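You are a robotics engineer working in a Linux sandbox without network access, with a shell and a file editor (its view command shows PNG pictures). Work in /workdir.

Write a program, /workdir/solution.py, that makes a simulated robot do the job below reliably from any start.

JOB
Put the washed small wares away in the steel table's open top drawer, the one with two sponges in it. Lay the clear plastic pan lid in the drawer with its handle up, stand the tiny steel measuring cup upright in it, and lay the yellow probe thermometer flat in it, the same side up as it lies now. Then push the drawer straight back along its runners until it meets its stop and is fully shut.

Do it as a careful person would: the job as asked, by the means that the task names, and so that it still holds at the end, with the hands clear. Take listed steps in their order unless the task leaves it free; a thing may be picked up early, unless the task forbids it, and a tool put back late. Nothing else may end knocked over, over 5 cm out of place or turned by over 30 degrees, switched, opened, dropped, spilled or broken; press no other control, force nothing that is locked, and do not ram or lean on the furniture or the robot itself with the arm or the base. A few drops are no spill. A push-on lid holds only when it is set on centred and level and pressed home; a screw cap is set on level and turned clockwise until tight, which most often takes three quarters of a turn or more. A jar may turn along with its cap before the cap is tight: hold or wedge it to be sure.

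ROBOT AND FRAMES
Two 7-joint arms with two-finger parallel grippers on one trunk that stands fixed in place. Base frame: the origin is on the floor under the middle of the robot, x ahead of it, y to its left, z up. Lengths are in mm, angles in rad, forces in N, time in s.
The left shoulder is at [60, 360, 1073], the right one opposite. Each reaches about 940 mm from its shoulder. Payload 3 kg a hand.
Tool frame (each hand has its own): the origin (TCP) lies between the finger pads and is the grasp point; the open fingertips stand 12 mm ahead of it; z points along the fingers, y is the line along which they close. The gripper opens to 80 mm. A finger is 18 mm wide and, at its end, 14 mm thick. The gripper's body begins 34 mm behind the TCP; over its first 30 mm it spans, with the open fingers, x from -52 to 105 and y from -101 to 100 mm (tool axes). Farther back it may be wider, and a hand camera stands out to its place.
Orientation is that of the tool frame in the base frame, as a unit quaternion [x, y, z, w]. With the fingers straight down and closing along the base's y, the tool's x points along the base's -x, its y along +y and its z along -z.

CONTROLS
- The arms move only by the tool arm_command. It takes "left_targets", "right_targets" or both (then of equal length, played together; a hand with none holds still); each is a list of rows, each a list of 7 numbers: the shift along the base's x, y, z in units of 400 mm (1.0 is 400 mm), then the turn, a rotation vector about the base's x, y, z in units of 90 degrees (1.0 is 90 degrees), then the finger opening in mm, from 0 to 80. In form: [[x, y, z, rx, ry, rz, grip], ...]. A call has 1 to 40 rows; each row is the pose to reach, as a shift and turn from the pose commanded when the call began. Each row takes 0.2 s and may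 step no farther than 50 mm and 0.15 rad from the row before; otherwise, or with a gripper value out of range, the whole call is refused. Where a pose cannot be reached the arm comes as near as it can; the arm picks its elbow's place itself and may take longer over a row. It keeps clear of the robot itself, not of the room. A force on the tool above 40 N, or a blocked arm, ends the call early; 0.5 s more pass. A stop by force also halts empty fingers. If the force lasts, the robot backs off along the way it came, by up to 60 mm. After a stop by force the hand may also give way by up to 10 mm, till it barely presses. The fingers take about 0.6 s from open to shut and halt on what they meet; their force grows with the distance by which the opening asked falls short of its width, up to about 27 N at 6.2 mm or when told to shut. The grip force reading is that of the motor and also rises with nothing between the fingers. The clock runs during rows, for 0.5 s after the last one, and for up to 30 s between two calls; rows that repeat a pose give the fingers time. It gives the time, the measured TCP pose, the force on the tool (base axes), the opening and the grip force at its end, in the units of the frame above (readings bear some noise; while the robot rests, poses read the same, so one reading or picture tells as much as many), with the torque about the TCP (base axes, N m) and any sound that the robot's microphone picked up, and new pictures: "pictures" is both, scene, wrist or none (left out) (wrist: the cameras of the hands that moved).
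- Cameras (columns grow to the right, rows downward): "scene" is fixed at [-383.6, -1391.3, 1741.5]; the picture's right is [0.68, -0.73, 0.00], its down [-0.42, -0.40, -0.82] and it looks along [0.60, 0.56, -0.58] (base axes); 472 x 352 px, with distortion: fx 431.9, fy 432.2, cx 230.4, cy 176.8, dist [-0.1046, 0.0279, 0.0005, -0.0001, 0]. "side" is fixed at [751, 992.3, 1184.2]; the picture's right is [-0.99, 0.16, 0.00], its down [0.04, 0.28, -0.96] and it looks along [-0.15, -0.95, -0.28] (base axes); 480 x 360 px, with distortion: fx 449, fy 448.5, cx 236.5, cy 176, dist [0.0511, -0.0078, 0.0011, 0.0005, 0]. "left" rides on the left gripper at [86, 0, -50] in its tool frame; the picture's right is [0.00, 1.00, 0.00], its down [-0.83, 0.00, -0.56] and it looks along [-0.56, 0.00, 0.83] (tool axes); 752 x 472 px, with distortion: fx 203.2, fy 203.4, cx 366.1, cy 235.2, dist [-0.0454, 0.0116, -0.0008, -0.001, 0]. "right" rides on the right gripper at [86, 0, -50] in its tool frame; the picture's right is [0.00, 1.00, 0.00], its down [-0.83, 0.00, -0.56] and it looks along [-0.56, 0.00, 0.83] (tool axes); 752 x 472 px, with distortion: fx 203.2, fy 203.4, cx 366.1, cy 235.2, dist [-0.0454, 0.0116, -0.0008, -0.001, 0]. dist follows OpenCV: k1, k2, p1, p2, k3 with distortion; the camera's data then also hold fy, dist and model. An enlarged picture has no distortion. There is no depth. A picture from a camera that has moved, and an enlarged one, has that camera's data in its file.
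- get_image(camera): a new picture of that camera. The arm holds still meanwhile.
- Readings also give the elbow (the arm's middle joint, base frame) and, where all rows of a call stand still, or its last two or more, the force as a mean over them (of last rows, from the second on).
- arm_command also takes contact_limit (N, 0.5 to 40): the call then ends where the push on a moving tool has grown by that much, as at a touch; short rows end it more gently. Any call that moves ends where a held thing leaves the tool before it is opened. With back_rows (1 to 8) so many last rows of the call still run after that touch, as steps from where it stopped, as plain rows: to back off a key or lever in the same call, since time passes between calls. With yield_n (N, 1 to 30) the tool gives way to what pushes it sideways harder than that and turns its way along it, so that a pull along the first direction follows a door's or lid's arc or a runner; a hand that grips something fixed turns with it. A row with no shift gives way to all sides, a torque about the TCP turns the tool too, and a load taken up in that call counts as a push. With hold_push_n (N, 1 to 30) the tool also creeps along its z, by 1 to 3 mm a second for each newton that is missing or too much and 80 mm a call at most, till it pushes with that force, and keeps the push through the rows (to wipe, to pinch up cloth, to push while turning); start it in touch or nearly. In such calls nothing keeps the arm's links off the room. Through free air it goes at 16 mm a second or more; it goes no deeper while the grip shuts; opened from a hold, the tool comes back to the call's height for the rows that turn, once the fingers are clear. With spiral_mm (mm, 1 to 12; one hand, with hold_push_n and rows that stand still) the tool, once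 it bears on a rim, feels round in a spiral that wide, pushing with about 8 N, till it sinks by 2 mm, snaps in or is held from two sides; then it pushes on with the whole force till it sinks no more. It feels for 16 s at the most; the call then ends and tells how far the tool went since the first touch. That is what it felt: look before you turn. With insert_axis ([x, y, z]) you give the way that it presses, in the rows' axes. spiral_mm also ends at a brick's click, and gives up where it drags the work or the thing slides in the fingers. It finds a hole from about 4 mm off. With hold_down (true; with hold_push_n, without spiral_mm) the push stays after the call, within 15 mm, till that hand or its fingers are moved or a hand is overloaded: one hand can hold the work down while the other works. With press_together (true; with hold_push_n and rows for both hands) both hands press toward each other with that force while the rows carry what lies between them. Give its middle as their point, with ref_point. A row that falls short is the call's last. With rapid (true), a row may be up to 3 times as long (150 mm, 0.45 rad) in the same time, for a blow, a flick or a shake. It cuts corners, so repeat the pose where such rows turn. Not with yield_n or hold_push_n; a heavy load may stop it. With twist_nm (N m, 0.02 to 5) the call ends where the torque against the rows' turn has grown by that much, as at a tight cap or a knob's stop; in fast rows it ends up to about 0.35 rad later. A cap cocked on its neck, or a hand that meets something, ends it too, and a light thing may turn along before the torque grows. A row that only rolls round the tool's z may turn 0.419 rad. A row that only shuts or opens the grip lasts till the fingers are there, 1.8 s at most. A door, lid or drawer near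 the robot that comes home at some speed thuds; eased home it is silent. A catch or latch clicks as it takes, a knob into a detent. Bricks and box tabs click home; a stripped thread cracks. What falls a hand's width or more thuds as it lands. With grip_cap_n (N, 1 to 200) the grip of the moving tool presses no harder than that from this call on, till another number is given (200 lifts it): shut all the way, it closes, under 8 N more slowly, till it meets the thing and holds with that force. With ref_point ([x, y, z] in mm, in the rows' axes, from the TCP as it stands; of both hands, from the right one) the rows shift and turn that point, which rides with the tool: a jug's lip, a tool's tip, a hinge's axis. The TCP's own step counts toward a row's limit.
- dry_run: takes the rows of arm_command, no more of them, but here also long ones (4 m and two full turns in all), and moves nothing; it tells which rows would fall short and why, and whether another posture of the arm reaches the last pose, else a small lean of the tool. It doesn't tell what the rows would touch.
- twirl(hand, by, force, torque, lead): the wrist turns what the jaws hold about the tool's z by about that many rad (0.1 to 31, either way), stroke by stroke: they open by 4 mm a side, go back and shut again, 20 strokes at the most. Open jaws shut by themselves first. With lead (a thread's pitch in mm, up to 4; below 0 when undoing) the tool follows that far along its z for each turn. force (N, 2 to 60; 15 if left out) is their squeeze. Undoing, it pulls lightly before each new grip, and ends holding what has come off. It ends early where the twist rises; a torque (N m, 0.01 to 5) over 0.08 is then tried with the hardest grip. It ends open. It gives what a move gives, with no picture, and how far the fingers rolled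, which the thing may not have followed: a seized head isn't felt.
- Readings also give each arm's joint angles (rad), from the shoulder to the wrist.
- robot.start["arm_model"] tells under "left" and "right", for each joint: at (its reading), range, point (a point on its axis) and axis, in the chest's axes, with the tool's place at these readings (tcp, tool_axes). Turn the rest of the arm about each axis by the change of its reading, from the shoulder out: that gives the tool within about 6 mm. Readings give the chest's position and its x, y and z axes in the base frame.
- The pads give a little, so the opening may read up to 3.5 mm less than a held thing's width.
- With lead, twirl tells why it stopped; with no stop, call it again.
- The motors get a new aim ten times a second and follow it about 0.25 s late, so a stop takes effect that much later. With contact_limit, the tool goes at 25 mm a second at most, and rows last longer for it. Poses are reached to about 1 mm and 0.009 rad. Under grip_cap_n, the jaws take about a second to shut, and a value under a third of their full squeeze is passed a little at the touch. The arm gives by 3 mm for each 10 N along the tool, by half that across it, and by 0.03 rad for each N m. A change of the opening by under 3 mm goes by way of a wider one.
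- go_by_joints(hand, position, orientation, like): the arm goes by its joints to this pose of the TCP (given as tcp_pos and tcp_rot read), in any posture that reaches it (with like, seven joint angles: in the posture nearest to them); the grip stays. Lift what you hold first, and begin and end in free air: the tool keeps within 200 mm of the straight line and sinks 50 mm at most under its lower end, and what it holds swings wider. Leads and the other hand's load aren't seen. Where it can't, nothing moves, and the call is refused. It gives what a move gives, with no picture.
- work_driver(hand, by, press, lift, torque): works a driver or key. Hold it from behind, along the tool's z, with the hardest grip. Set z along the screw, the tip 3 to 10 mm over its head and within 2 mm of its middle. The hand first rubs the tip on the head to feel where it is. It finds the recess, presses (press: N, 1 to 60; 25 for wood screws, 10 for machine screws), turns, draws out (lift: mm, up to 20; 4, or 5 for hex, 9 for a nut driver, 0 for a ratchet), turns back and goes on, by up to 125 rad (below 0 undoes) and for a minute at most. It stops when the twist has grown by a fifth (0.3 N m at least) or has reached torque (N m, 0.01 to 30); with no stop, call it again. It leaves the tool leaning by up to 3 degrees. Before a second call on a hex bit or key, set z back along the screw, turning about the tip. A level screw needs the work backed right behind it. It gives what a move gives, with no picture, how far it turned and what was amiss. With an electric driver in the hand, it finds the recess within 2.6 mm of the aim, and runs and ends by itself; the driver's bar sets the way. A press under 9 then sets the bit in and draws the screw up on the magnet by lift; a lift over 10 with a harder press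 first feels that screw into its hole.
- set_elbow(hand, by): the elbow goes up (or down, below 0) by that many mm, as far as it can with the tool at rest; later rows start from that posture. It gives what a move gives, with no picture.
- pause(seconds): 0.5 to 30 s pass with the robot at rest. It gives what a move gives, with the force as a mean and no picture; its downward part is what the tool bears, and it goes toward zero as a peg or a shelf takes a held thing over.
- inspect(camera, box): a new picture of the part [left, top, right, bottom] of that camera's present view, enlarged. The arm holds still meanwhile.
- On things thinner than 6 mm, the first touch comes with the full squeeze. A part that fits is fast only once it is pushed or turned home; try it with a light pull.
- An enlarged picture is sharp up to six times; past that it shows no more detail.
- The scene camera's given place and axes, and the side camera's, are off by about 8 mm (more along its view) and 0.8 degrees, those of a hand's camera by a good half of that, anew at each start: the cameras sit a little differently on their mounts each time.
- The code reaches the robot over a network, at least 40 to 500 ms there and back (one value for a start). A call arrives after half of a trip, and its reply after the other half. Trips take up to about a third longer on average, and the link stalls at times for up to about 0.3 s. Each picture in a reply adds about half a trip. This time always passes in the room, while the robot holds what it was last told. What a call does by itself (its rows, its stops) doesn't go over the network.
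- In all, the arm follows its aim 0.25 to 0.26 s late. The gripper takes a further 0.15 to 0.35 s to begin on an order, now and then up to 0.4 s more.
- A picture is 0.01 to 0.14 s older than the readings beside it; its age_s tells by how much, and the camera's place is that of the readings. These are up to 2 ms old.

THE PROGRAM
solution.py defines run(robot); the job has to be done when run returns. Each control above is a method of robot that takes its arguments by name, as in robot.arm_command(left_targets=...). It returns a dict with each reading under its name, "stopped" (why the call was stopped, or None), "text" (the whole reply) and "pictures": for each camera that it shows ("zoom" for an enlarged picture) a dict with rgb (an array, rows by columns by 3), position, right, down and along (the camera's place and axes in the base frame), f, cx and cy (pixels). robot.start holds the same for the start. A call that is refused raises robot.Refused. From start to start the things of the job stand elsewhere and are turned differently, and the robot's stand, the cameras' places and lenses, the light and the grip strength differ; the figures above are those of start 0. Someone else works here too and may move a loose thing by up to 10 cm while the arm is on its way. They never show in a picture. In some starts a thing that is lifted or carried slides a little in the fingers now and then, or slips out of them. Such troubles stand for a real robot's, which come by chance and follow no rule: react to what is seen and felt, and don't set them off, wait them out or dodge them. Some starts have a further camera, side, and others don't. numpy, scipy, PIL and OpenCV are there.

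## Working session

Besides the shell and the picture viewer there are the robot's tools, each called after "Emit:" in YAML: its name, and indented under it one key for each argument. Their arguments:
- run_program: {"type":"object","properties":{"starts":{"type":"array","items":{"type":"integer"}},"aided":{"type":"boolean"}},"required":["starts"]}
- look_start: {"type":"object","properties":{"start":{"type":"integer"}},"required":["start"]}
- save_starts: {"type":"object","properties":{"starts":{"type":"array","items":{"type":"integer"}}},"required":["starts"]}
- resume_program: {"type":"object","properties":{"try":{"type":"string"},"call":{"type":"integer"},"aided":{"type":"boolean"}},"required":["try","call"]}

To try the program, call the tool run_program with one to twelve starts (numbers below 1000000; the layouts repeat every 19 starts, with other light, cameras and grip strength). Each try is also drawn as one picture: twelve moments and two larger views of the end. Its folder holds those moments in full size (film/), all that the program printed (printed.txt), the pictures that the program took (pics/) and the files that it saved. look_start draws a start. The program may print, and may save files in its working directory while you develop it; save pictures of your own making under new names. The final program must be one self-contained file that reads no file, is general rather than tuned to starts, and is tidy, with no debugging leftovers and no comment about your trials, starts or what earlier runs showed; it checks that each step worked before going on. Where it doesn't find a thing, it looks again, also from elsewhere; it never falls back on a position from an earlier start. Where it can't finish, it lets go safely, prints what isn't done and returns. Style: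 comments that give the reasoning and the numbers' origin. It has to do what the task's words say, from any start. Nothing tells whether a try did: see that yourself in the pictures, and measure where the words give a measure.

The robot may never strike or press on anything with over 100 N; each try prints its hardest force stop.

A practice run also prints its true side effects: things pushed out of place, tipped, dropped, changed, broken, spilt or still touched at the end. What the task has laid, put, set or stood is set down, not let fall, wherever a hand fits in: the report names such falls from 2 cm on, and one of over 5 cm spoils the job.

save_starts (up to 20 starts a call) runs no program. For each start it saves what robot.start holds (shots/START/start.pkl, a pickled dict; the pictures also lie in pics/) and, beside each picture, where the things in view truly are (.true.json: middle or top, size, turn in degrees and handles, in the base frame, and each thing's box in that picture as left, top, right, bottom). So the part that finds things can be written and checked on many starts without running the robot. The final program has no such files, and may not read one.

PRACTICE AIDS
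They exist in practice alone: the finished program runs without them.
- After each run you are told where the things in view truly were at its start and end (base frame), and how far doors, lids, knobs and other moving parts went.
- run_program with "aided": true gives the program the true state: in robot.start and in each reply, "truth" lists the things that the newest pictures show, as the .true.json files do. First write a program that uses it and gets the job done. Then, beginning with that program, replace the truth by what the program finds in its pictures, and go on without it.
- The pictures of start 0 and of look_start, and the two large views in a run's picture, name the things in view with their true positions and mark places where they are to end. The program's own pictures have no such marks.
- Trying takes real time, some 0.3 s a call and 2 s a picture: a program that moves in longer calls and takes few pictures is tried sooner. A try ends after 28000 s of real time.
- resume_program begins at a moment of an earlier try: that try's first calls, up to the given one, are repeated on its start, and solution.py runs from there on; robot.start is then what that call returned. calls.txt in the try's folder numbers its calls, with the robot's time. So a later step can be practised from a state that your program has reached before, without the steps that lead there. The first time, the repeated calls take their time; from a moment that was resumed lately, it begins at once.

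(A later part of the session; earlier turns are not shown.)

```bash
cd /workdir; cat > lg.py <<'E'
import sys,re,glob
f=glob.glob(f'runs/{sys.argv[1]}*/log.txt')[0];a,b=int(sys.argv[2]),int(sys.argv[3]);full=len(sys.argv)>4
n=0
for l in open(f):
    m=re.match(r'(\d+) ',l)
    if m:n=int(m.group(1))
    if a<=n<=b:
        if not full: l=re.sub(r' q \[.*?\] E \[.*?\]','',l)
        print(l.rstrip().replace('arm_comm ','')[:300])
E
python3 lg.py 009_start11 18 50; echo; python3 lg.py 009_start16 12 30
```

```text
18 46.5 go_by_jo r raise_elbow<place [664.0, 91.0, 958.9] F [0.7, -0.5, 0.3] w 9.1 25.3
19 48.1 r place [664.9, 91.2, 788.8] F [-0.4, -0.4, -0.3] w 9.1 24.9
   #   truth lid [-116. -122.  766.] -180 tilt 6 [745.0, 787.0]
20 50.0 r place [705.8, 50.8, 693.8] F [0.7, -0.8, -0.2] w 9.1 25.0
21 51.0 r place [707.0, 50.5, 660.6] F [0.3, -0.5, 0.8] w 9.1 24.4
22 52.5 r place [707.2, 50.1, 657.8] F [-0.7, 0.6, -0.3] w 9.1 25.2 stopped in row 4 (right hand): TOUCH
   # lid set [ -65.28462838 -121.41023433  657.8       ] [-0.91923882 -0.07071068 -0.3       ] 9.1
   #   truth lid [ -55. -122.  636.] -180 tilt 0 [624.0, 648.0]
23 54.3 r fingers<place [707.1, 50.2, 657.8] F [0.3, -0.5, -0.4] w 49.7 0.0
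24 55.4 r shift<place [706.4, 50.7, 687.1] F [0.7, 0.0, -1.4] w 49.7 0.0
   #   truth lid [ -55. -122.  636.] -180 tilt 0 [624.0, 648.0]
   # lean (np.float64(15.079594760118123), np.float64(-0.02))
25 56.9 r  [640.1, 117.9, 680.8] F [-0.3, -0.2, 0.2] w 49.7 0.0
26 59.5 r  [638.8, 116.4, 640.5] F [-0.7, -0.7, -0.5] w 49.7 0.0
27 64.1 r  [708.9, 47.2, 640.3] F [0.5, 0.5, -0.2] w 49.7 0.0
   # push [ -62.03193719 -122.25876247  640.3       ] [-5.55111512e-17  7.07106781e-01 -2.00000000e-01]
28 65.2 r  [669.1, 86.8, 699.8] F [-0.2, -0.6, -1.1] w 79.6 0.1
   #   truth lid [  35. -119.  636.] -180 tilt 0 [624.0, 648.0]
29 67.2 r  [662.0, 92.5, 959.3] F [0.3, -0.4, -0.4] w 79.6 0.0
   #   truth cup [ 386. -177.  900.] 160 tilt 0 [880.0, 920.0]
30 68.1 r fetch [661.7, 91.7, 990.8] F [-0.1, -0.3, -1.2] w 79.6 0.1
   # cup tilt 47.0 0.44552914097675966
31 73.2 r fetch [828.2, -185.0, 1001.6] F [0.3, 0.1, -0.5] w 79.6 0.1
32 75.8 r fetch [903.3, -312.6, 1007.6] F [-0.3, 1.2, 0.9] w 79.6 0.1
33 77.7 r fetch [946.3, -310.8, 947.8] F [0.2, 0.2, -0.6] w 79.6 0.1
34 81.6 r fetch [983.9, -307.1, 913.4] F [0.1, 0.1, -0.8] w 79.6 0.0
   # None [-0.87894811  0.6255536   0.4       ]
35 84.0 r fingers<fetch [984.0, -307.1, 913.6] F [0.2, 0.6, 0.8] w 58.5 25.0
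   # width 58.5
36 86.0 r shift<fetch [980.4, -307.0, 922.8] F [0.1, -0.6, -0.2] w 58.5 24.6
37 88.3 r shift<fetch [821.6, -315.7, 922.1] F [-0.1, 0.6, 0.0] w 58.4 24.9
38 90.5 r shift<fetch [822.0, -315.9, 913.5] F [-0.1, -0.8, 0.2] w 58.2 24.1 stopped in row 8 (right hand): TOUCH
   # stopped in row 8 (right hand): the force on the tool changed by as much as was asked; the  [ 274.69231201 -299.03545776  913.5       ]
39 92.1 r fingers<fetch [822.0, -315.9, 913.5] F [0.1, -0.3, 0.4] w 80.2 0.0 heard: thud
40 93.6 r shift<fetch [771.3, -318.4, 960.5] F [0.0, 0.6, 0.6] w 80.2 0.1
   #   truth cup [-260. -779.   20.] -72 tilt 0 [0.0, 40.0]
41 94.7 r fetch [771.4, -318.8, 991.4] F [0.5, 0.1, -0.5] w 80.2 0.0
42 98.4 r fetch [316.3, -288.9, 1014.6] F [1.0, -0.2, -0.1] w 80.2 0.0 right hand out of reach, approached as far as the arm can: row 13 (row 13: joint 2, 4 at its end (1 is at the shoulder); short by 26.0 mm and 0.087 rad)
43 99.4 r fetch [313.3, -288.8, 1014.7] F [-0.1, -0.6, 0.1] w 80.2 0.0 right hand out of reach, approached as far as the arm can: row 1 (row 1: joint 2, 4 at its end (1 is at the shoulder); short by 34.0 mm and 0.105 rad)
   #   truth cup [-260. -779.   20.] -72 tilt 0 [0.0, 40.0]
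44 100.5 r fetch [310.0, -287.8, 1014.0] F [-0.6, -0.3, 0.2] w 80.2 0.1 right hand out of reach, approached as far as the arm can: row 2 (row 2: joint 2, 4 at its end (1 is at the shoulder); short by 7.0 mm and 0.017 rad)
45 101.6 r fetch [307.9, -286.9, 1013.3] F [0.2, 0.4, -0.5] w 80.2 0.1 right hand out of reach, approached as far as the arm can: row 2 (row 2: joint 2, 4 at its end (1 is at the shoulder); short by 7.0 mm and 0.017 rad)
46 102.7 r fetch [304.6, -285.9, 1012.2] F [0.3, -0.4, -0.3] w 80.2 0.1 right hand out of reach, approached as far as the arm can: row 2 (row 2: joint 2, 4 at its end (1 is at the shoulder); short by 7.0 mm and 0.017 rad)
   # cup down None [147.43176388 134.84526317  97.2       ]
47 104.7 r fingers<fetch [304.6, -285.9, 1012.2] F [-0.1, -0.2, 0.1] w 0.0 18.8
   # width 0.0
48 105.6 r fetch [303.8, -285.1, 1012.2] F [1.2, 0.2, 0.0] w 0.0 19.4 right hand out of reach, approached as far as the arm can: row 1 (row 1: joint 2, 4 at its end (1 is at the shoulder); short by 9.0 mm and 0.0 rad)
49 106.4 r fetch [301.5, -285.1, 1012.1] F [-0.6, 0.1, 0.3] w 0.0 19.8 right hand out of reach, approached as far as the arm can: row 1 (row 1: joint 2, 4 at its end (1 is at the shoulder); short by 40.0 mm and 0.0 rad)
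   #   truth cup [-260. -779.   20.] -72 tilt 0 [0.0, 40.0]
   # width 0.0
50 108.5 r fingers<fetch [301.7, -285.1, 1012.2] F [0.8, -0.3, -0.3] w 80.0 0.0
   #   truth cup [-260. -779.   20.] -72 tilt 0 [0.0, 40.0]

12 36.7 r fingers<fetch [464.9, -993.5, 864.9] F [0.3, -0.2, 0.4] w 9.5 24.1
   # width 9.5
13 38.0 r fetch [467.4, -991.7, 887.3] F [0.8, -0.3, -1.2] w 9.5 23.6
14 39.1 r fetch [466.3, -993.0, 973.7] F [0.5, -0.2, -2.1] w 9.5 24.1
   #   truth lid [ 397. -819.  961.] 114 tilt 0 [949.0, 973.0]
   # width 9.5
15 42.4 r place [636.8, -525.6, 976.4] F [-0.4, 0.2, -0.6] w 9.5 24.4
16 44.9 r place [735.3, -369.1, 975.1] F [-0.9, 0.0, -0.3] w 9.5 23.3
17 49.8 r place [592.2, -121.0, 959.4] F [0.7, 0.4, -1.9] w 9.5 24.0
18 52.5 go_by_jo r raise_elbow<place [593.0, -120.8, 959.6] F [0.4, 0.1, 0.4] w 0.3 19.6 heard: thud
19 53.4 r place [593.4, -120.5, 959.0] F [1.1, 0.5, -1.1] w 0.3 19.2 stopped in row 1 (right hand): the held thing left the tool; the commanded pose is now the measured one
   #   truth lid [-113. -127.  636.] 0 tilt 0 [624.0, 648.0]
20 56.4 r place [634.2, -162.2, 694.1] F [-0.3, 0.2, 0.5] w 0.3 18.5
21 57.5 r place [637.2, -161.8, 660.8] F [0.1, 0.0, 0.4] w 0.3 18.6
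22 60.8 r place [637.0, -161.1, 640.2] F [-0.9, 0.2, 0.5] w 0.3 19.1 stopped in row 11 (right hand): TOUCH
   # lid set [ -65.99173516 -120.98597026  640.2       ] [-0.77781746 -0.49497475  0.5       ] 0.3
   #   truth lid [-113. -127.  636.] 0 tilt 0 [624.0, 648.0]
23 62.6 r fingers<place [637.2, -161.3, 640.5] F [0.2, 0.0, 0.4] w 49.6 0.1
24 63.7 r shift<place [636.7, -161.3, 669.4] F [-0.9, 0.3, 1.3] w 49.6 0.0
   #   truth lid [-111. -135.  636.] -3 tilt 0 [624.0, 648.0]
   # lean (np.float64(18.93184011316764), np.float64(-0.26))
25 65.2 r  [569.2, -95.2, 680.2] F [0.0, 0.4, 0.6] w 49.6 0.0
26 68.2 r  [569.0, -94.5, 642.3] F [0.3, -0.5, 1.5] w 49.3 0.0 stopped in row 10 (right hand): TOUCH
27 72.8 r  [639.1, -163.9, 640.8] F [-0.5, -0.4, -0.1] w 49.7 0.0
   # push [ -62.52691193 -121.48094501  640.8       ] [-0.07071068 -0.6363961  -0.1       ]
28 74.0 r  [598.9, -125.4, 701.9] F [0.1, -0.1, 0.2] w 79.8 0.0
   #   truth lid [-108. -135.  636.] -2 tilt 0 [624.0, 648.0]
29 76.0 r  [593.1, -122.3, 959.6] F [-0.2, 0.0, -0.8] w 79.8 0.0
   #   truth cup [ 190. -100.  900.] 44 tilt 0 [880.0, 920.0]
30 77.1 r fetch [594.0, -122.4, 988.6] F [-0.1, 1.2, -1.5] w 79.8 0.1
```

```bash
cd /workdir; python3 lg.py 009_start15 96 106 f; grep -h -E "leant|blocked|short|heard" runs/009_*/log.txt | cut -c1-40,170-330 | head -20
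```

```text
96 208.9 l  [229.1, 163.3, 974.4] F [0.0, 0.5, -0.3] w 0.0 18.1 q [0.0, -1.72, 1.17, 3.03, 1.16, 1.57, 0.1] E [-258.6, 285.7, 1054.4] left hand out of reach, approached as far as the arm can: row 5 (row 5: joint 2, 4 at its end (1 is at the shoulder); short by 4.0 mm and 0.0 rad)
97 210.9 l  [235.2, 161.1, 960.6] F [0.8, -0.2, 0.5] w 0.0 18.3 q [-0.02, -1.71, 1.24, 3.03, 1.23, 1.57, 0.08] E [-254.6, 275.7, 1054.6] left hand out of reach, approached as far as the arm can: row 6 (row 6: joint 2, 4 at its end (1 is at the shoulder); short by 4.0 mm and 0.0 rad)
98 212.0 l  [236.6, 161.2, 957.8] F [-0.8, 0.4, -0.1] w 0.0 18.6 q [-0.03, -1.72, 1.25, 3.03, 1.24, 1.57, 0.07] E [-255.1, 271.6, 1051.2]
   # touch [-343.4   53.2  957.8] [-0.8  0.4 -0.1]
99 213.2 l  [242.9, 160.6, 952.4] F [-0.2, 0.7, 0.7] w 0.0 18.5 q [-0.03, -1.72, 1.29, 3.03, 1.28, 1.54, 0.07] E [-251.6, 271.2, 1051.3] left hand out of reach, approached as far as the arm can: row 2 (row 2: joint 2, 4 at its end (1 is at the shoulder); short by 8.0 mm and 0.035 rad)
100 216.1 l  [304.1, 161.7, 903.4] F [0.5, -0.4, -0.5] w 0.0 18.6 q [-0.11, -1.58, 1.66, 3.03, 1.64, 1.14, 0.01] E [-246.7, 247.2, 1064.2]
   # [-275.9   53.7  903.4] [ 0.5 -0.4 -0.5]
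101 222.1 l  [457.6, 165.6, 824.1] F [0.2, 0.5, -0.5] w 0.0 18.6 q [-0.82, -1.48, 2.04, 2.6, 2.38, 0.53, -0.61] E [-102.2, 77.1, 1065.7]
102 225.9 l  [557.7, 168.9, 772.3] F [0.2, -1.0, -0.7] w 0.0 18.4 q [-1.13, -1.72, 2.09, 2.23, 2.86, 0.38, -0.97] E [-4.6, 52.0, 983.9] left hand out of reach, approached as far as the arm can: row 15 (row 15: joint 2, 5 at its end (1 is at the shoulder); short by 5.0 mm and 0.017 rad)
   # [-22.3  60.9 772.3] [ 0.2 -1.  -0.7]
103 233.4 l shift [574.6, 168.0, 772.4] F [0.3, -0.4, -0.4] w 0.0 18.9 q [-1.18, -1.73, 2.07, 2.19, 2.85, 0.38, -0.98] E [9.5, 47.0, 985.4]
   # [ -5.4  60.  772.4] [ 0.3 -0.4 -0.4]
104 235.4 l shift [473.8, 167.9, 802.7] F [-0.7, 0.6, 0.4] w 0.0 19.4 q [-0.88, -1.58, 2.13, 2.46, 2.86, 0.32, -0.96] E [-86.1, 75.0, 1029.2] the left wrist leant on something, up to 10 N
105 238.2 l  [381.2, 168.1, 999.5] F [-0.2, -0.5, 0.4] w 79.8 0.1 q [-0.5, -0.81, 1.02, 2.67, 0.76, 1.11, -0.04] E [-84.3, 200.8, 1323.0]
39 92.1 arm_comm r fingers<fetch [822.0,ud
42 98.4 arm_comm r fetch [316.3, -288.9,f reach, approached as far as the arm can: row 13 (row 13: joint 2, 4 at its end (1 is at the shoulder); short by 26.0 mm and 0.087 rad)
43 99.4 arm_comm r fetch [313.3, -288.8,of reach, approached as far as the arm can: row 1 (row 1: joint 2, 4 at its end (1 is at the shoulder); short by 34.0 mm and 0.105 rad)
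44 100.5 arm_comm r fetch [310.0, -287.8 of reach, approached as far as the arm can: row 2 (row 2: joint 2, 4 at its end (1 is at the shoulder); short by 7.0 mm and 0.017 rad)
45 101.6 arm_comm r fetch [307.9, -286.9of reach, approached as far as the arm can: row 2 (row 2: joint 2, 4 at its end (1 is at the shoulder); short by 7.0 mm and 0.017 rad)
46 102.7 arm_comm r fetch [304.6, -285.9 of reach, approached as far as the arm can: row 2 (row 2: joint 2, 4 at its end (1 is at the shoulder); short by 7.0 mm and 0.017 rad)
48 105.6 arm_comm r fetch [303.8, -285.1f reach, approached as far as the arm can: row 1 (row 1: joint 2, 4 at its end (1 is at the shoulder); short by 9.0 mm and 0.0 rad)
49 106.4 arm_comm r fetch [301.5, -285.1f reach, approached as far as the arm can: row 1 (row 1: joint 2, 4 at its end (1 is at the shoulder); short by 40.0 mm and 0.0 rad)
52 110.3 arm_comm r fetch [298.6, -284.2 of reach, approached as far as the arm can: row 1 (row 1: joint 2, 4 at its end (1 is at the shoulder); short by 30.0 mm and 0.087 rad)
53 111.2 arm_comm r fetch [297.1, -284.1of reach, approached as far as the arm can: row 1 (row 1: joint 2, 4 at its end (1 is at the shoulder); short by 39.0 mm and 0.122 rad)
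54 112.5 arm_comm r fetch [294.6, -283.1 of reach, approached as far as the arm can: row 2 (row 2: joint 2, 4 at its end (1 is at the shoulder); short by 7.0 mm and 0.017 rad)
55 113.6 arm_comm r fetch [291.7, -282.2of reach, approached as far as the arm can: row 2 (row 2: joint 2, 4 at its end (1 is at the shoulder); short by 7.0 mm and 0.017 rad)
57 116.5 arm_comm r fetch [290.9, -281.3of reach, approached as far as the arm can: row 1 (row 1: joint 2, 4 at its end (1 is at the shoulder); short by 9.0 mm and 0.0 rad)
58 117.4 arm_comm r fetch [289.1, -280.6of reach, approached as far as the arm can: row 1 (row 1: joint 2, 4 at its end (1 is at the shoulder); short by 37.0 mm and 0.0 rad)
61 121.6 arm_comm r fetch [285.6, -280.4f reach, approached as far as the arm can: row 1 (row 1: joint 2, 4 at its end (1 is at the shoulder); short by 33.0 mm and 0.105 rad)
62 122.5 arm_comm r fetch [283.5, -280.1 of reach, approached as far as the arm can: row 1 (row 1: joint 2, 4 at its end (1 is at the shoulder); short by 36.0 mm and 0.105 rad)
63 123.7 arm_comm r fetch [281.2, -278.6 of reach, approached as far as the arm can: row 2 (row 2: joint 2, 4 at its end (1 is at the shoulder); short by 7.0 mm and 0.017 rad)
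64 124.7 arm_comm r fetch [278.4, -278.0 of reach, approached as far as the arm can: row 2 (row 2: joint 2, 4 at its end (1 is at the shoulder); short by 7.0 mm and 0.017 rad)
66 127.6 arm_comm r fetch [277.5, -277.0of reach, approached as far as the arm can: row 1 (row 1: joint 2, 4 at its end (1 is at the shoulder); short by 9.0 mm and 0.0 rad)
67 128.5 arm_comm r fetch [275.3, -276.3of reach, approached as far as the arm can: row 1 (row 1: joint 2, 4 at its end (1 is at the shoulder); short by 43.0 mm and 0.0 rad)
```

```bash
cd /workdir && ls && ls runs dev && cat dev/a_motion.py
```

```text
dev
lg.py
lib.py
mont.py
pics
runs
shots
show.py
solution.py
start0
summ.py
summ2.py
t1.py
t2.py
t3.py
t4.py
t5.py
t6.py
t7.py
v
dev:
a_job.py
a_motion.py
base.py
e1.py
e2.py
e3.py
patch1.py
spy.py

runs:
003_start5
004_start5
005_start0
006_start0
007_start5
008_start5
009_start11
009_start15
009_start16
import numpy as np
import cv2
from scipy.spatial.transform import Rotation as Rot

UP = np.array([0.0, 0.0, 1.0])
TABLE, BOARD, FLOOR = 880.0, 840.0, 625.0
UPPER_ARM, FOREARM, TOOL_LENGTH, WRIST_OFFSET = 326.6, 392.8, 207.0, 88.0


def unit(v):
    return v / np.linalg.norm(v, axis=-1, keepdims=True)


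def heading(angle):
    return np.array([np.cos(angle), np.sin(angle)])


def bearing(v):
    return np.arctan2(v[1], v[0])


def wrap(angle):
    return (angle + np.pi) % (2 * np.pi) - np.pi


def at(xy, z):
    return np.array([xy[0], xy[1], z], float)


def tool_axes(yaw, lean=(0.0, 0.0)):
    c, s = heading(yaw)
    upright = np.array([[c, s, 0], [s, -c, 0], [0, 0, -1.0]])
    return Rot.from_rotvec([lean[1], -lean[0], 0]).as_matrix() @ upright


def yaw_and_lean(axes):
    z = axes[:, 2]
    lean = z[:2] / max(np.hypot(*z[:2]), 1e-9) * np.arccos(np.clip(-z[2], -1, 1))
    x = Rot.from_rotvec([-lean[1], lean[0], 0]).apply(axes[:, 0])
    return bearing(x), lean


class Frame:
    def __init__(self, x=0.0, y=0.0, yaw=0.0):
        self.origin = np.array([x, y, 0.0])
        self.yaw = yaw
        self.axes = Rot.from_rotvec([0, 0, yaw]).as_matrix()

    def point(self, base_point):
        return (np.asarray(base_point, float) - self.origin) @ self.axes


class Arm:
    def __init__(self, robot, side):
        self.robot, self.side = robot, side
        self.sign = 1 if side == 'right' else -1
        self.frame = Frame()
        self.reading = robot.start
        self.grip = 80.0

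    @property
    def shoulder(self):
        return self.frame.point([60, -360 * self.sign, 1073])

    @property
    def pos(self):
        return self.frame.point(self.reading[self.side + '_tcp_pos'])

    @property
    def axes(self):
        return self.frame.axes.T @ Rot.from_quat(self.reading[self.side + '_tcp_rot']).as_matrix()

    @property
    def force(self):
        return np.array(self.reading[self.side + '_force']) @ self.frame.axes

    @property
    def width(self):
        return self.reading[self.side + '_width']

    def outward(self, p):
        return bearing(np.asarray(p)[:2] - self.shoulder[:2])

    def roll(self, p, yaw):
        middle = self.sign * np.pi / 4
        return wrap(yaw - self.outward(p) - np.pi - middle)

    def slack(self, p, axes):
        z = axes[:, 2]
        d = p - self.shoulder
        wrist = d - TOOL_LENGTH * z - WRIST_OFFSET * unit(d - (d @ z)[..., None] * z)
        return UPPER_ARM + FOREARM - np.linalg.norm(wrist, axis=-1)

    def send(self, rows, **options):
        self.reading = self.robot.arm_command(**{self.side + '_targets': rows}, **options)
        return self.reading

    def move(self, p, yaw=None, lean=None, grip=None, step=45.0, **options):
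        p = np.asarray(p, float)
        self.grip = self.grip if grip is None else grip
        p0 = self.pos
        yaw0, lean0 = yaw_and_lean(self.axes)
        lean = lean0 if lean is None else np.asarray(lean, float)
        if yaw is None:
            turn = 0.0
        else:
            turn = wrap(self.outward(p) - self.outward(p0)) + self.roll(p, yaw) - self.roll(p0, yaw0)
        n = int(max(np.linalg.norm(p - p0) / step, np.hypot(turn, np.linalg.norm(lean - lean0)) / 0.13)) + 1
        poses = [(p0 + (p - p0) * k / n, tool_axes(yaw0 + turn * k / n, lean0 + (lean - lean0) * k / n)) for k in range(n + 1)]
        pictures = options.pop('pictures', None)
        for first in range(0, n, 22):
            (origin, axes), chunk = poses[first], poses[first + 1:first + 23]
            rows = [[*(self.frame.axes @ (q - origin) / 400),
                     *(self.frame.axes @ Rot.from_matrix(r @ axes.T).as_rotvec() / (np.pi / 2)), self.grip]
                    for q, r in chunk]
            if pictures and first + 22 >= n:
                options['pictures'] = pictures
            if self.send(rows, **options)['stopped']:
                break
        return self.reading

    def shift(self, by, step=20.0, **options):
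        by = self.frame.axes @ np.asarray(by, float)
        n = min(int(np.linalg.norm(by) / step) + 1, 40)
        return self.send([[*(by * k / n / 400), 0, 0, 0, self.grip] for k in range(1, n + 1)], **options)

    def fingers(self, opening, **options):
        self.grip = float(opening)
        return self.send([[0, 0, 0, 0, 0, 0, self.grip]] * 3, **options)

    def raise_elbow(self):
        p = np.array(self.reading[self.side + '_tcp_pos']) - [60, -360 * self.sign, 1073]
        reach, height = np.hypot(*p[:2]) - WRIST_OFFSET, p[2] + TOOL_LENGTH
        span = np.hypot(reach, height)
        at_shoulder, at_wrist = elbow_angles(span)
        upper = np.pi / 2 - np.arctan2(height, reach) - at_shoulder - 0.255
        fore = np.pi / 2 - np.arctan2(height, reach) + at_wrist + 0.212
        turn = -self.sign * self.roll(self.pos, yaw_and_lean(self.axes)[0]) - np.pi / 4
        like = [self.sign * bearing(p), upper, 0.0, fore - upper, 0.0, np.pi - fore, turn]
        self.reading = self.robot.go_by_joints(hand=self.side, position=list(self.reading[self.side + '_tcp_pos']),
                                               orientation=list(self.reading[self.side + '_tcp_rot']), like=[float(q) for q in like])


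def elbow_angles(span):
    cosines = [(a * a + span ** 2 - b * b) / (2 * a * span) for a, b in ((UPPER_ARM, FOREARM), (FOREARM, UPPER_ARM))]
    return np.arccos(np.clip(cosines, -1, 1))


HAND_BALLS = np.array(
    [(x, y, z, 10) for x in (-22, 22) for y in (-92, -46, 0, 46, 92) for z in (-44, -90)]
    + [(-45, y, z, 8) for y in (-10, 10) for z in (-46, -72)] + [(88, 0, -65, 22)]
    + [(x, y, -125, 22) for x in (-20, 20) for y in (-68, 68)]
    + [(0, 0, z, 46) for z in range(-130, -260, -20)], float)
WRIST_BALLS = np.array([(-10, 0, 50), (20, 0, 52), (50, 0, 52), (75, 0, 52), (95, 0, 37), (90, 40, 40),
                        (90, 80, 35), (85, 120, 35), (80, 160, 35), (0, 220, 58), (0, 300, 58)], float)


def arm_balls(shoulder, points, axes, opening):
    fingers = [(0, s * (opening / 2 + y), z, r) for s in (-1, 1) for y, z, r in ((7, 3, 9), (12, -12, 10), (18, -26, 11))]
    hand = np.vstack([HAND_BALLS, fingers])
    z = axes[:, 2]
    d = points - shoulder
    out = unit(d - (d @ z)[:, None] * z)
    wrist = points - TOOL_LENGTH * z - WRIST_OFFSET * out
    back = unit(shoulder - wrist)
    rise = elbow_angles(np.linalg.norm(shoulder - wrist, axis=1))[1][:, None] + 0.212
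    forearm = back * np.cos(rise) + unit(UP - back[:, 2:] * back) * np.sin(rise)
    links = wrist[:, None] + WRIST_BALLS[:, :1] * np.cross(out, z)[:, None] + WRIST_BALLS[:, 1:2] * forearm[:, None]
    return (np.concatenate([points[:, None] + hand[:, :3] @ axes.T, links], 1),
            np.concatenate([hand[:, 3], WRIST_BALLS[:, 2]]))


def block(u0, u1, v0, v1, z0, z1):
    return ((u0 + u1) / 2, (v0 + v1) / 2, 0.0, (u1 - u0) / 2, (v1 - v0) / 2, 0.0, z0, z1)


def clearance(centres, radii, blocks):
    least = np.full(centres.shape[:-2], np.inf)
    for u, v, yaw, half_u, half_v, rounding, z0, z1 in blocks:
        c, s = heading(yaw)
        du, dv, z = centres[..., 0] - u, centres[..., 1] - v, centres[..., 2]
        side = np.hypot(np.maximum(abs(c * du + s * dv) - half_u + rounding, 0),
                        np.maximum(abs(c * dv - s * du) - half_v + rounding, 0)) - rounding
        gap = np.hypot(np.maximum(side, 0), np.maximum(np.maximum(z0 - z, z - z1), 0)) - radii
        least = np.minimum(least, gap.min(-1))
    return least
```

```bash
cd /workdir && cat dev/a_job.py && cat dev/spy.py && cat lib.py
```

```text
def true_frame(T):
    t=T['landing table top drawer tray'];a=np.radians(t['yaw']+90)
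    return Frame(*(np.array(t['top'][:2])+30*heading(a)),a)
NAMES=dict(lid='clear pan lid',cup='tiny measuring cup',th='probe thermometer')
def where(R,k):
    t=R.robot.truth[NAMES[k]];p=R.frame.point(t['centre']);yaw=np.radians(t['yaw'])-R.frame.yaw
    if k=='th': p[:2]-=55*heading(yaw)
    note('  truth',k,np.round(p),round(np.degrees(wrap(yaw))),'tilt',t['tilt'],t['foot_top_z'])
    return p[:2],yaw
def best_yaw(R,p,axis):
    return min((axis,axis+np.pi),key=lambda y:abs(R.roll(p,y)))
def tilt_for(R,p,margin=6):
    o=R.outward(p)
    for t in np.radians(np.arange(0,48,1)):
        if R.slack(p,tool_axes(o,t*heading(o)))>margin: break
    return t
def within(R,p,yaw,lean):
    p=p.copy();d=at(heading(R.outward(p)),0)
    while R.slack(p,tool_axes(yaw,lean))<10: p-=3*d
    return p
def survey(R):
    for p,roll in [((-150,-130,1040),-80),((-180,-160,1040),0),((-150,-130,1040),90),((-150,-130,1040),180)]:
        R.move(p,R.outward(p)+np.pi+np.radians(roll),(0,0),pictures='wrist')
    for tgt in [(280,-60),(400,-700)]:
        o=R.outward(tgt);p=at(np.array(tgt)-170*heading(o),1060)
        R.move(within(R,p,o,0.85*heading(o)),o,0.85*heading(o),pictures='wrist')
def drag(R,k,xy,top):
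    o=R.outward(xy);d=heading(o)
    t=tilt_for(R,at(xy,top+40),8);lean=t*d
    tip=lambda q,z:at(q-d*(12*np.sin(t)-9*np.cos(t)),z+12*np.cos(t)+9*np.sin(t))
    R.move(within(R,tip(xy,top+90),o,lean),o,lean,grip=80,pictures='wrist')
    R.move(tip(xy,top+12),o,lean,grip=0)
    r=R.move(tip(xy,top-10),o,lean,step=2,contact_limit=4)
    note('drag tilt',np.degrees(t),r['stopped'],R.pos-tip(xy,top),R.force)
    R.shift([0,0,-1.2]);note(R.force)
    R.shift(at(-d*(np.linalg.norm(xy-R.shoulder[:2])+(50 if k=='lid' else 0)-765),0),step=10);note(R.force,R.pos)
    R.shift([0,0,60]);R.fingers(80,pictures='wrist');where(R,k)
def fetch(R,k):
    ground,h,opening=dict(lid=(BOARD,23,50),cup=(TABLE,35,80),th=(TABLE,16,65))[k]
    for _ in range(4):
        xy,axis=where(R,k);p=at(xy,ground+h)
        if k=='lid':
            yaw=best_yaw(R,p,axis);p[:2]+=10*heading(yaw)
        if R.slack(p,tool_axes(0))>8:
            yaw=best_yaw(R,p,axis if k!='cup' else R.outward(p))
            R.move(at(R.pos,max(R.pos[2],990)))
            R.move(within(R,p+[0,0,110],yaw,(0,0)),yaw,(0,0),grip=80,pictures='wrist')
            R.move(p+[0,0,35],yaw,(0,0),grip=opening,pictures='wrist')
            xy2,_=where(R,k)
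            if np.linalg.norm(xy2-xy)>4: continue
            r=R.move(p,yaw,(0,0),step=5,contact_limit=6);note(k,'down',r['stopped'],R.pos-p)
            R.fingers(0);note('width',R.width)
            R.move(p+[0,0,25],step=10)
            R.move(within(R,at(p,975),yaw,(0,0)),pictures='wrist');where(R,k);note('width',R.width)
            if R.width<3: print('lost',k);R.fingers(80,pictures='wrist');continue
            return h,wrap(axis-yaw)
        R.move(at(R.pos,max(R.pos[2],990)))
        if k=='cup':
            o=R.outward(p);d=heading(o);t=tilt_for(R,p,8);lean=t*d;p=at(xy-d*4*np.sin(t),ground+33)
            note('cup tilt',np.degrees(t),R.slack(p,tool_axes(o,lean)))
            z=tool_axes(o,lean)[:,2]
            R.move(p-110*z+[0,0,20],o,lean,grip=80,pictures='wrist')
            R.move(p-50*z,o,lean,pictures='wrist')
            r=R.move(p,o,lean,step=5,contact_limit=6);note(r['stopped'],R.pos-p)
            R.fingers(0,pictures='wrist');note('width',R.width)
            R.shift(at(-d*6,10),step=5)
            dist=np.linalg.norm(xy-R.shoulder[:2])-770
            R.shift(at(-d*dist,0),step=20)
            r=R.shift([0,0,-16],step=2,contact_limit=3);note(r['stopped'],R.pos)
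            R.fingers(80);R.shift(-70*z,pictures='wrist')
        else:
            drag(R,k,xy-heading(R.outward(xy))*(0 if k=='th' else 50),ground+(18 if k=='th' else 8))

def note(*a):
    with open('log.txt','a') as o: print('   #',*[str(x)[:90] for x in a],file=o)
def furniture(out=330):
    f=22-out
    return [block(0,900,-298,1500,840,880),block(22,900,-298,300,800,840),block(f,225,247,256,600,793),block(f,225,-256,-247,600,793),block(f,f+7,-256,256,600,793),block(f-18,f,-280,280,600,823),block(f+88,f+188,40,204,625,657)]
TH=np.array([(s,16) for s in(-34,-17,0,17,34)]+[(s,4) for s in range(60,161,20)],float)
def spots(R,k,h,opening,blocks,rel=0):
    U,V=np.meshgrid(np.arange(-200,-50,7.),np.arange(-200,200,7.));P=np.stack([U.ravel(),V.ravel(),np.full(U.size,FLOOR+h)],1)
    out=[]
    for yaw in np.radians(np.arange(0,360,30 if k=='th' else 90)):
        A=tool_axes(yaw);m=R.slack(P,A)*2.5
        ok=(m>10)&(abs(np.array([R.roll(p,yaw) for p in P]))<2.55);Q=P[ok];m=m[ok]
        if not len(Q): continue
        C,r=arm_balls(R.shoulder,Q,A,opening)
        if k=='th': I=Q[:,None]*[1,1,0]+np.c_[TH[:,:1]*heading(yaw+rel),np.full(len(TH),FLOOR+5)];ir=TH[:,1]
        else: I=Q[:,None]*[1,1,0]+[0,0,FLOOR+5];ir=np.array([30.])
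        C=np.concatenate([C,I],1);r=np.r_[r,ir]
        m=np.minimum(m,clearance(C,r,blocks))
        for up in (60,120,170,215): m=np.minimum(m,clearance(C+[0,0,up],r,blocks[:2]))
        out+=[(mm,q,yaw,c,r) for mm,q,c in zip(m,Q,C) if mm>3]
    out.sort(key=lambda o:-o[0]);return out
def place(R,k,xy,yaw,h,opening):
    entry=np.array([-125,xy[1]]) if k=='lid' else xy
    if k=='lid': R.move((190,-380,975));R.move((150,-200,975))
    R.move(within(R,at(entry,960),yaw,(0,0)),yaw,(0,0))
    R.raise_elbow()
    R.move(at(entry,790),yaw,(0,0),pictures='wrist');where(R,k)
    R.move(at(xy,FLOOR+h+45),yaw,(0,0),step=25)
    R.move(at(xy,FLOOR+h+12),yaw,(0,0),step=25)
    r=R.move(at(xy,FLOOR+h-8),yaw,(0,0),step=2,contact_limit=3,pictures='wrist');note(k,'set',R.pos,R.force,R.width);where(R,k)
    if R.width<3: print('lost late',k)
    R.fingers(opening);R.shift([0,0,45 if k=='cup' else 30],pictures='wrist');where(R,k)
def run(robot):
    L,R=Arm(robot,'left'),Arm(robot,'right')
    L.move((330,430,1200),np.pi+0.3,(0,0))
    R.frame=L.frame=true_frame(robot.truth);R.reading=L.reading
    survey(R)
    h,_=fetch(R,'lid')
    place(R,'lid',np.array([-66,-122]),np.pi,h,50)
    B=furniture()
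    best=max(((min(clearance(*arm_balls(R.shoulder,np.array([[-161,-122,640.]]),tool_axes(np.pi,(l,0)),50),B)[0],2*R.slack(np.array([-161,-122,640.]),tool_axes(np.pi,(l,0))),22)+l,l) for l in np.arange(0,-0.4,-0.02)))
    lean=np.array([best[1],0]);note('lean',best)
    R.move((-161,-122,680),np.pi,lean)
    r=R.move((-161,-122,641),np.pi,lean,step=4,contact_limit=5)
    r=R.move((-62,-122,640),np.pi,(0,0),step=6,contact_limit=8);note('push',R.pos,R.force)
    R.move((-120,-122,700),np.pi,(0,0),grip=80,pictures='wrist');xy,a=where(R,'lid')
    B.append((*xy,a,88,81,20,625,640))
    R.move((-125,-124,960),pictures='wrist')
    h,_=fetch(R,'cup')
    T=spots(R,'th',16,46,B)[:400:4];Cs=spots(R,'cup',h,80,B)[:1500:3]
    TC=np.array([t[3] for t in T]);tm=np.array([t[0] for t in T])
    sc=[min(c[0],np.minimum(tm,clearance(TC,T[0][4],[(*c[1][:2],0,30,30,30,625,665)])).max()) for c in Cs]
    c=Cs[int(np.argmax(sc))];note('cup spot',max(sc),c[:3])
    place(R,'cup',c[1][:2],c[2],h,80);xy,_=where(R,'cup');B.append((*xy,0,30,30,30,625,665))
    R.move(at(R.pos,960),pictures='wrist')
    h,rel=fetch(R,'th')
    t=spots(R,'th',h,46,B,rel)[0];note('th spot',t[:3],rel)
    place(R,'th',t[1][:2],t[2],h,46)
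    R.move(at(R.pos,760),pictures='wrist');R.move(at(R.pos,980),grip=80,pictures='wrist')
    R.move((-100,-450,1150),pictures='wrist')
    L.reading=R.reading
    v=np.clip(L.shoulder[1],-60,60)
    L.move((-360,v,1000),np.pi,(0.2,0),grip=0)
    L.move((-360,v,800),np.pi,(0.2,0),pictures='wrist')
    r=L.move((-300,v,800),np.pi,(0.2,0),step=3,contact_limit=2.5);note('touch',L.pos,L.force)
    r=L.move((-150,v,795),np.pi,(0.9,0),step=8);note(L.pos,L.force)
    r=L.move((-18,v,770),np.pi,(1.05,0),step=8);note(L.pos,L.force)
    r=L.shift((16,0,0),step=0.5,contact_limit=9);note(L.pos,L.force)
    L.shift([-100,0,30]);L.move((-200,v,1000),np.pi,(0,0),grip=80,pictures='wrist')


# ---- development wrapper (not part of the final program) ----
import json as _json, os as _os, sys as _sys
_run = run
class _Spy:
    def __init__(s, robot):
        s._r = robot; s.start = robot.start; s.Refused = robot.Refused; s.n = 0; s.truth = {}; s.k = 0
        s._keep(robot.start, 'start')
    def _keep(s, d, label):
        for t in d.get('truth') or []: s.truth[t['name']] = t
        for c, p in (d.get('pictures') or {}).items():
            name = f'view_{s.k:03d}_{c}'; s.k += 1
            cv2.imwrite(name + '.png', np.ascontiguousarray(p['rgb'][..., ::-1]))
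            m = {k: (v.tolist() if hasattr(v, 'tolist') else v) for k, v in p.items() if k != 'rgb'}
            m.update(label=label, call=s.n, truth=s.truth, fresh=[t['name'] for t in d.get('truth') or []], width=d.get(c + '_width'), tcp=d.get(c + '_tcp_pos'), rot=d.get(c + '_tcp_rot'))
            _json.dump(m, open(name + '.json', 'w'), default=lambda o: o.tolist())
    def __getattr__(s, name):
        f = getattr(s._r, name)
        def call(**k):
            fr = _sys._getframe(1); st = []
            while fr and fr.f_code.co_name != 'run': st.append(fr.f_code.co_name); fr = fr.f_back
            label = '<'.join(x for x in st if x not in ('call', 'send', 'move', 'play'))
            d = f(**k); s.n += 1
            s._keep(d, label)
            h = 'left' if ('left_targets' in k or k.get('hand') == 'left' or k.get('camera') == 'left') else 'right'
            extra = [l[:260].replace('the force on the tool changed by as much as was asked; the commanded pose now lies on the row','TOUCH@').split('@')[0] for l in d.get('text', '').split('\n') if l and not l.startswith(('left_', 'right_', 'chest', 'time_s', 'left joints allow', 'right joints allow', 'picture', 'stops so far'))]
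            with open('log.txt', 'a') as o:
                print(s.n, d.get('time_s'), name[:8], h[0], label[:50], d.get(h + '_tcp_pos'), 'F', d.get(h + '_force'), 'w', d.get(h + '_width'), d.get(h + '_gripper_force'), 'q', [round(x, 2) for x in d.get(h + '_joint angles', [])], 'E', d.get(h + '_elbow'), *extra, file=o)
            return d
        return call
def run(robot):
    _run(_Spy(robot))
import json,pickle,glob,numpy as np,cv2
def load(s):
    d=pickle.load(open(f'shots/{s}/start.pkl','rb'))
    th={}
    for f in glob.glob(f'shots/{s}/pics/*.true.json'):
        for t in json.load(open(f))['things']: th[t['name']]=t
    return d,th
def starts(): return sorted(int(x.split('/')[1]) for x in glob.glob('shots/*'))
def frame(th):
    t=th['landing table top drawer tray']; a=np.radians(t['yaw']+90)
    u=np.array([np.cos(a),np.sin(a),0]);v=np.array([-u[1],u[0],0]);o=np.array(t['top'])*[1,1,0]
    return o,np.array([u,v,[0,0,1]]),t['yaw']+90
def project(p,P):
    P=np.asarray(P,float)-p['position']
    z=P@p['along']; zz=np.where(z>1e-6,z,1e-6)
    x=P@p['right']/zz;y=P@p['down']/zz
    d=p.get('dist')
    bad=(z<=1)
    if d is not None:
        r2=x*x+y*y;k=1+r2*(d[0]+r2*(d[1]+r2*d[4]))
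        bad=bad|(r2>6.5 if p['f']<300 else r2>1.0)
        x,y=x*k+2*d[2]*x*y+d[3]*(r2+2*x*x),y*k+d[2]*(r2+2*y*y)+2*d[3]*x*y
    uv=np.stack([p['cx']+p['f']*x,p['cy']+p.get('fy',p['f'])*y],-1)
    uv[bad]=-1e4
    return uv
def ortho(p,o,R,z,ur,vr,res):
    us=np.arange(ur[1],ur[0],-res);vs=np.arange(vr[1],vr[0],-res)
    U,V=np.meshgrid(us,vs,indexing='ij')
    P=o+U[...,None]*R[0]+V[...,None]*R[1]+np.array([0,0,z])
    uv=project(p,P).astype(np.float32)
    return cv2.remap(p['rgb'][...,::-1].copy(),uv[...,0],uv[...,1],cv2.INTER_CUBIC)
def grid(im,ur,vr,res,step=100):
    im=im.copy()
    for u in range(int(np.ceil(ur[0]/step))*step,int(ur[1]),step):
        r=int((ur[1]-u)/res);cv2.line(im,(0,r),(8,r),(0,255,255),1);cv2.putText(im,str(u),(10,r+4),0,0.35,(0,255,255),1)
        for v in range(int(np.ceil(vr[0]/step))*step,int(vr[1]),step):
            c=int((vr[1]-v)/res);cv2.circle(im,(c,r),1,(0,255,255),-1)
    for v in range(int(np.ceil(vr[0]/step))*step,int(vr[1]),step):
        c=int((vr[1]-v)/res);cv2.putText(im,str(v),(c-12,im.shape[0]-5),0,0.35,(0,255,255),1)
    return im
def rays(p,uv):
    uv=np.atleast_2d(np.asarray(uv,float))
    xd=(uv[:,0]-p['cx'])/p['f'];yd=(uv[:,1]-p['cy'])/p.get('fy',p['f'])
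    x,y=xd.copy(),yd.copy();d=p.get('dist')
    if d is not None:
        for _ in range(30):
            r2=x*x+y*y;k=1+r2*(d[0]+r2*(d[1]+r2*d[4]))
            x=0.5*x+0.5*(xd-2*d[2]*x*y-d[3]*(r2+2*x*x))/k;y=0.5*y+0.5*(yd-d[2]*(r2+2*y*y)-2*d[3]*x*y)/k
    r=x[:,None]*p['right']+y[:,None]*p['down']+p['along']
    return r/np.linalg.norm(r,axis=1)[:,None]
def tri(obs):
    A=np.zeros((3,3));b=np.zeros(3)
    for c,r in obs:
        M=np.eye(3)-np.outer(r,r);A+=M;b+=M@c
    x=np.linalg.solve(A,b)
    return x,[float(np.round(np.linalg.norm(np.cross(x-c,r)),1)) for c,r in obs]
def loadpic(f):
    p=json.load(open(f.replace('.png','.json')))
    p={k:(np.array(v) if isinstance(v,list) else v) for k,v in p.items()}
    p['rgb']=cv2.imread(f)[...,::-1].copy();return p
```

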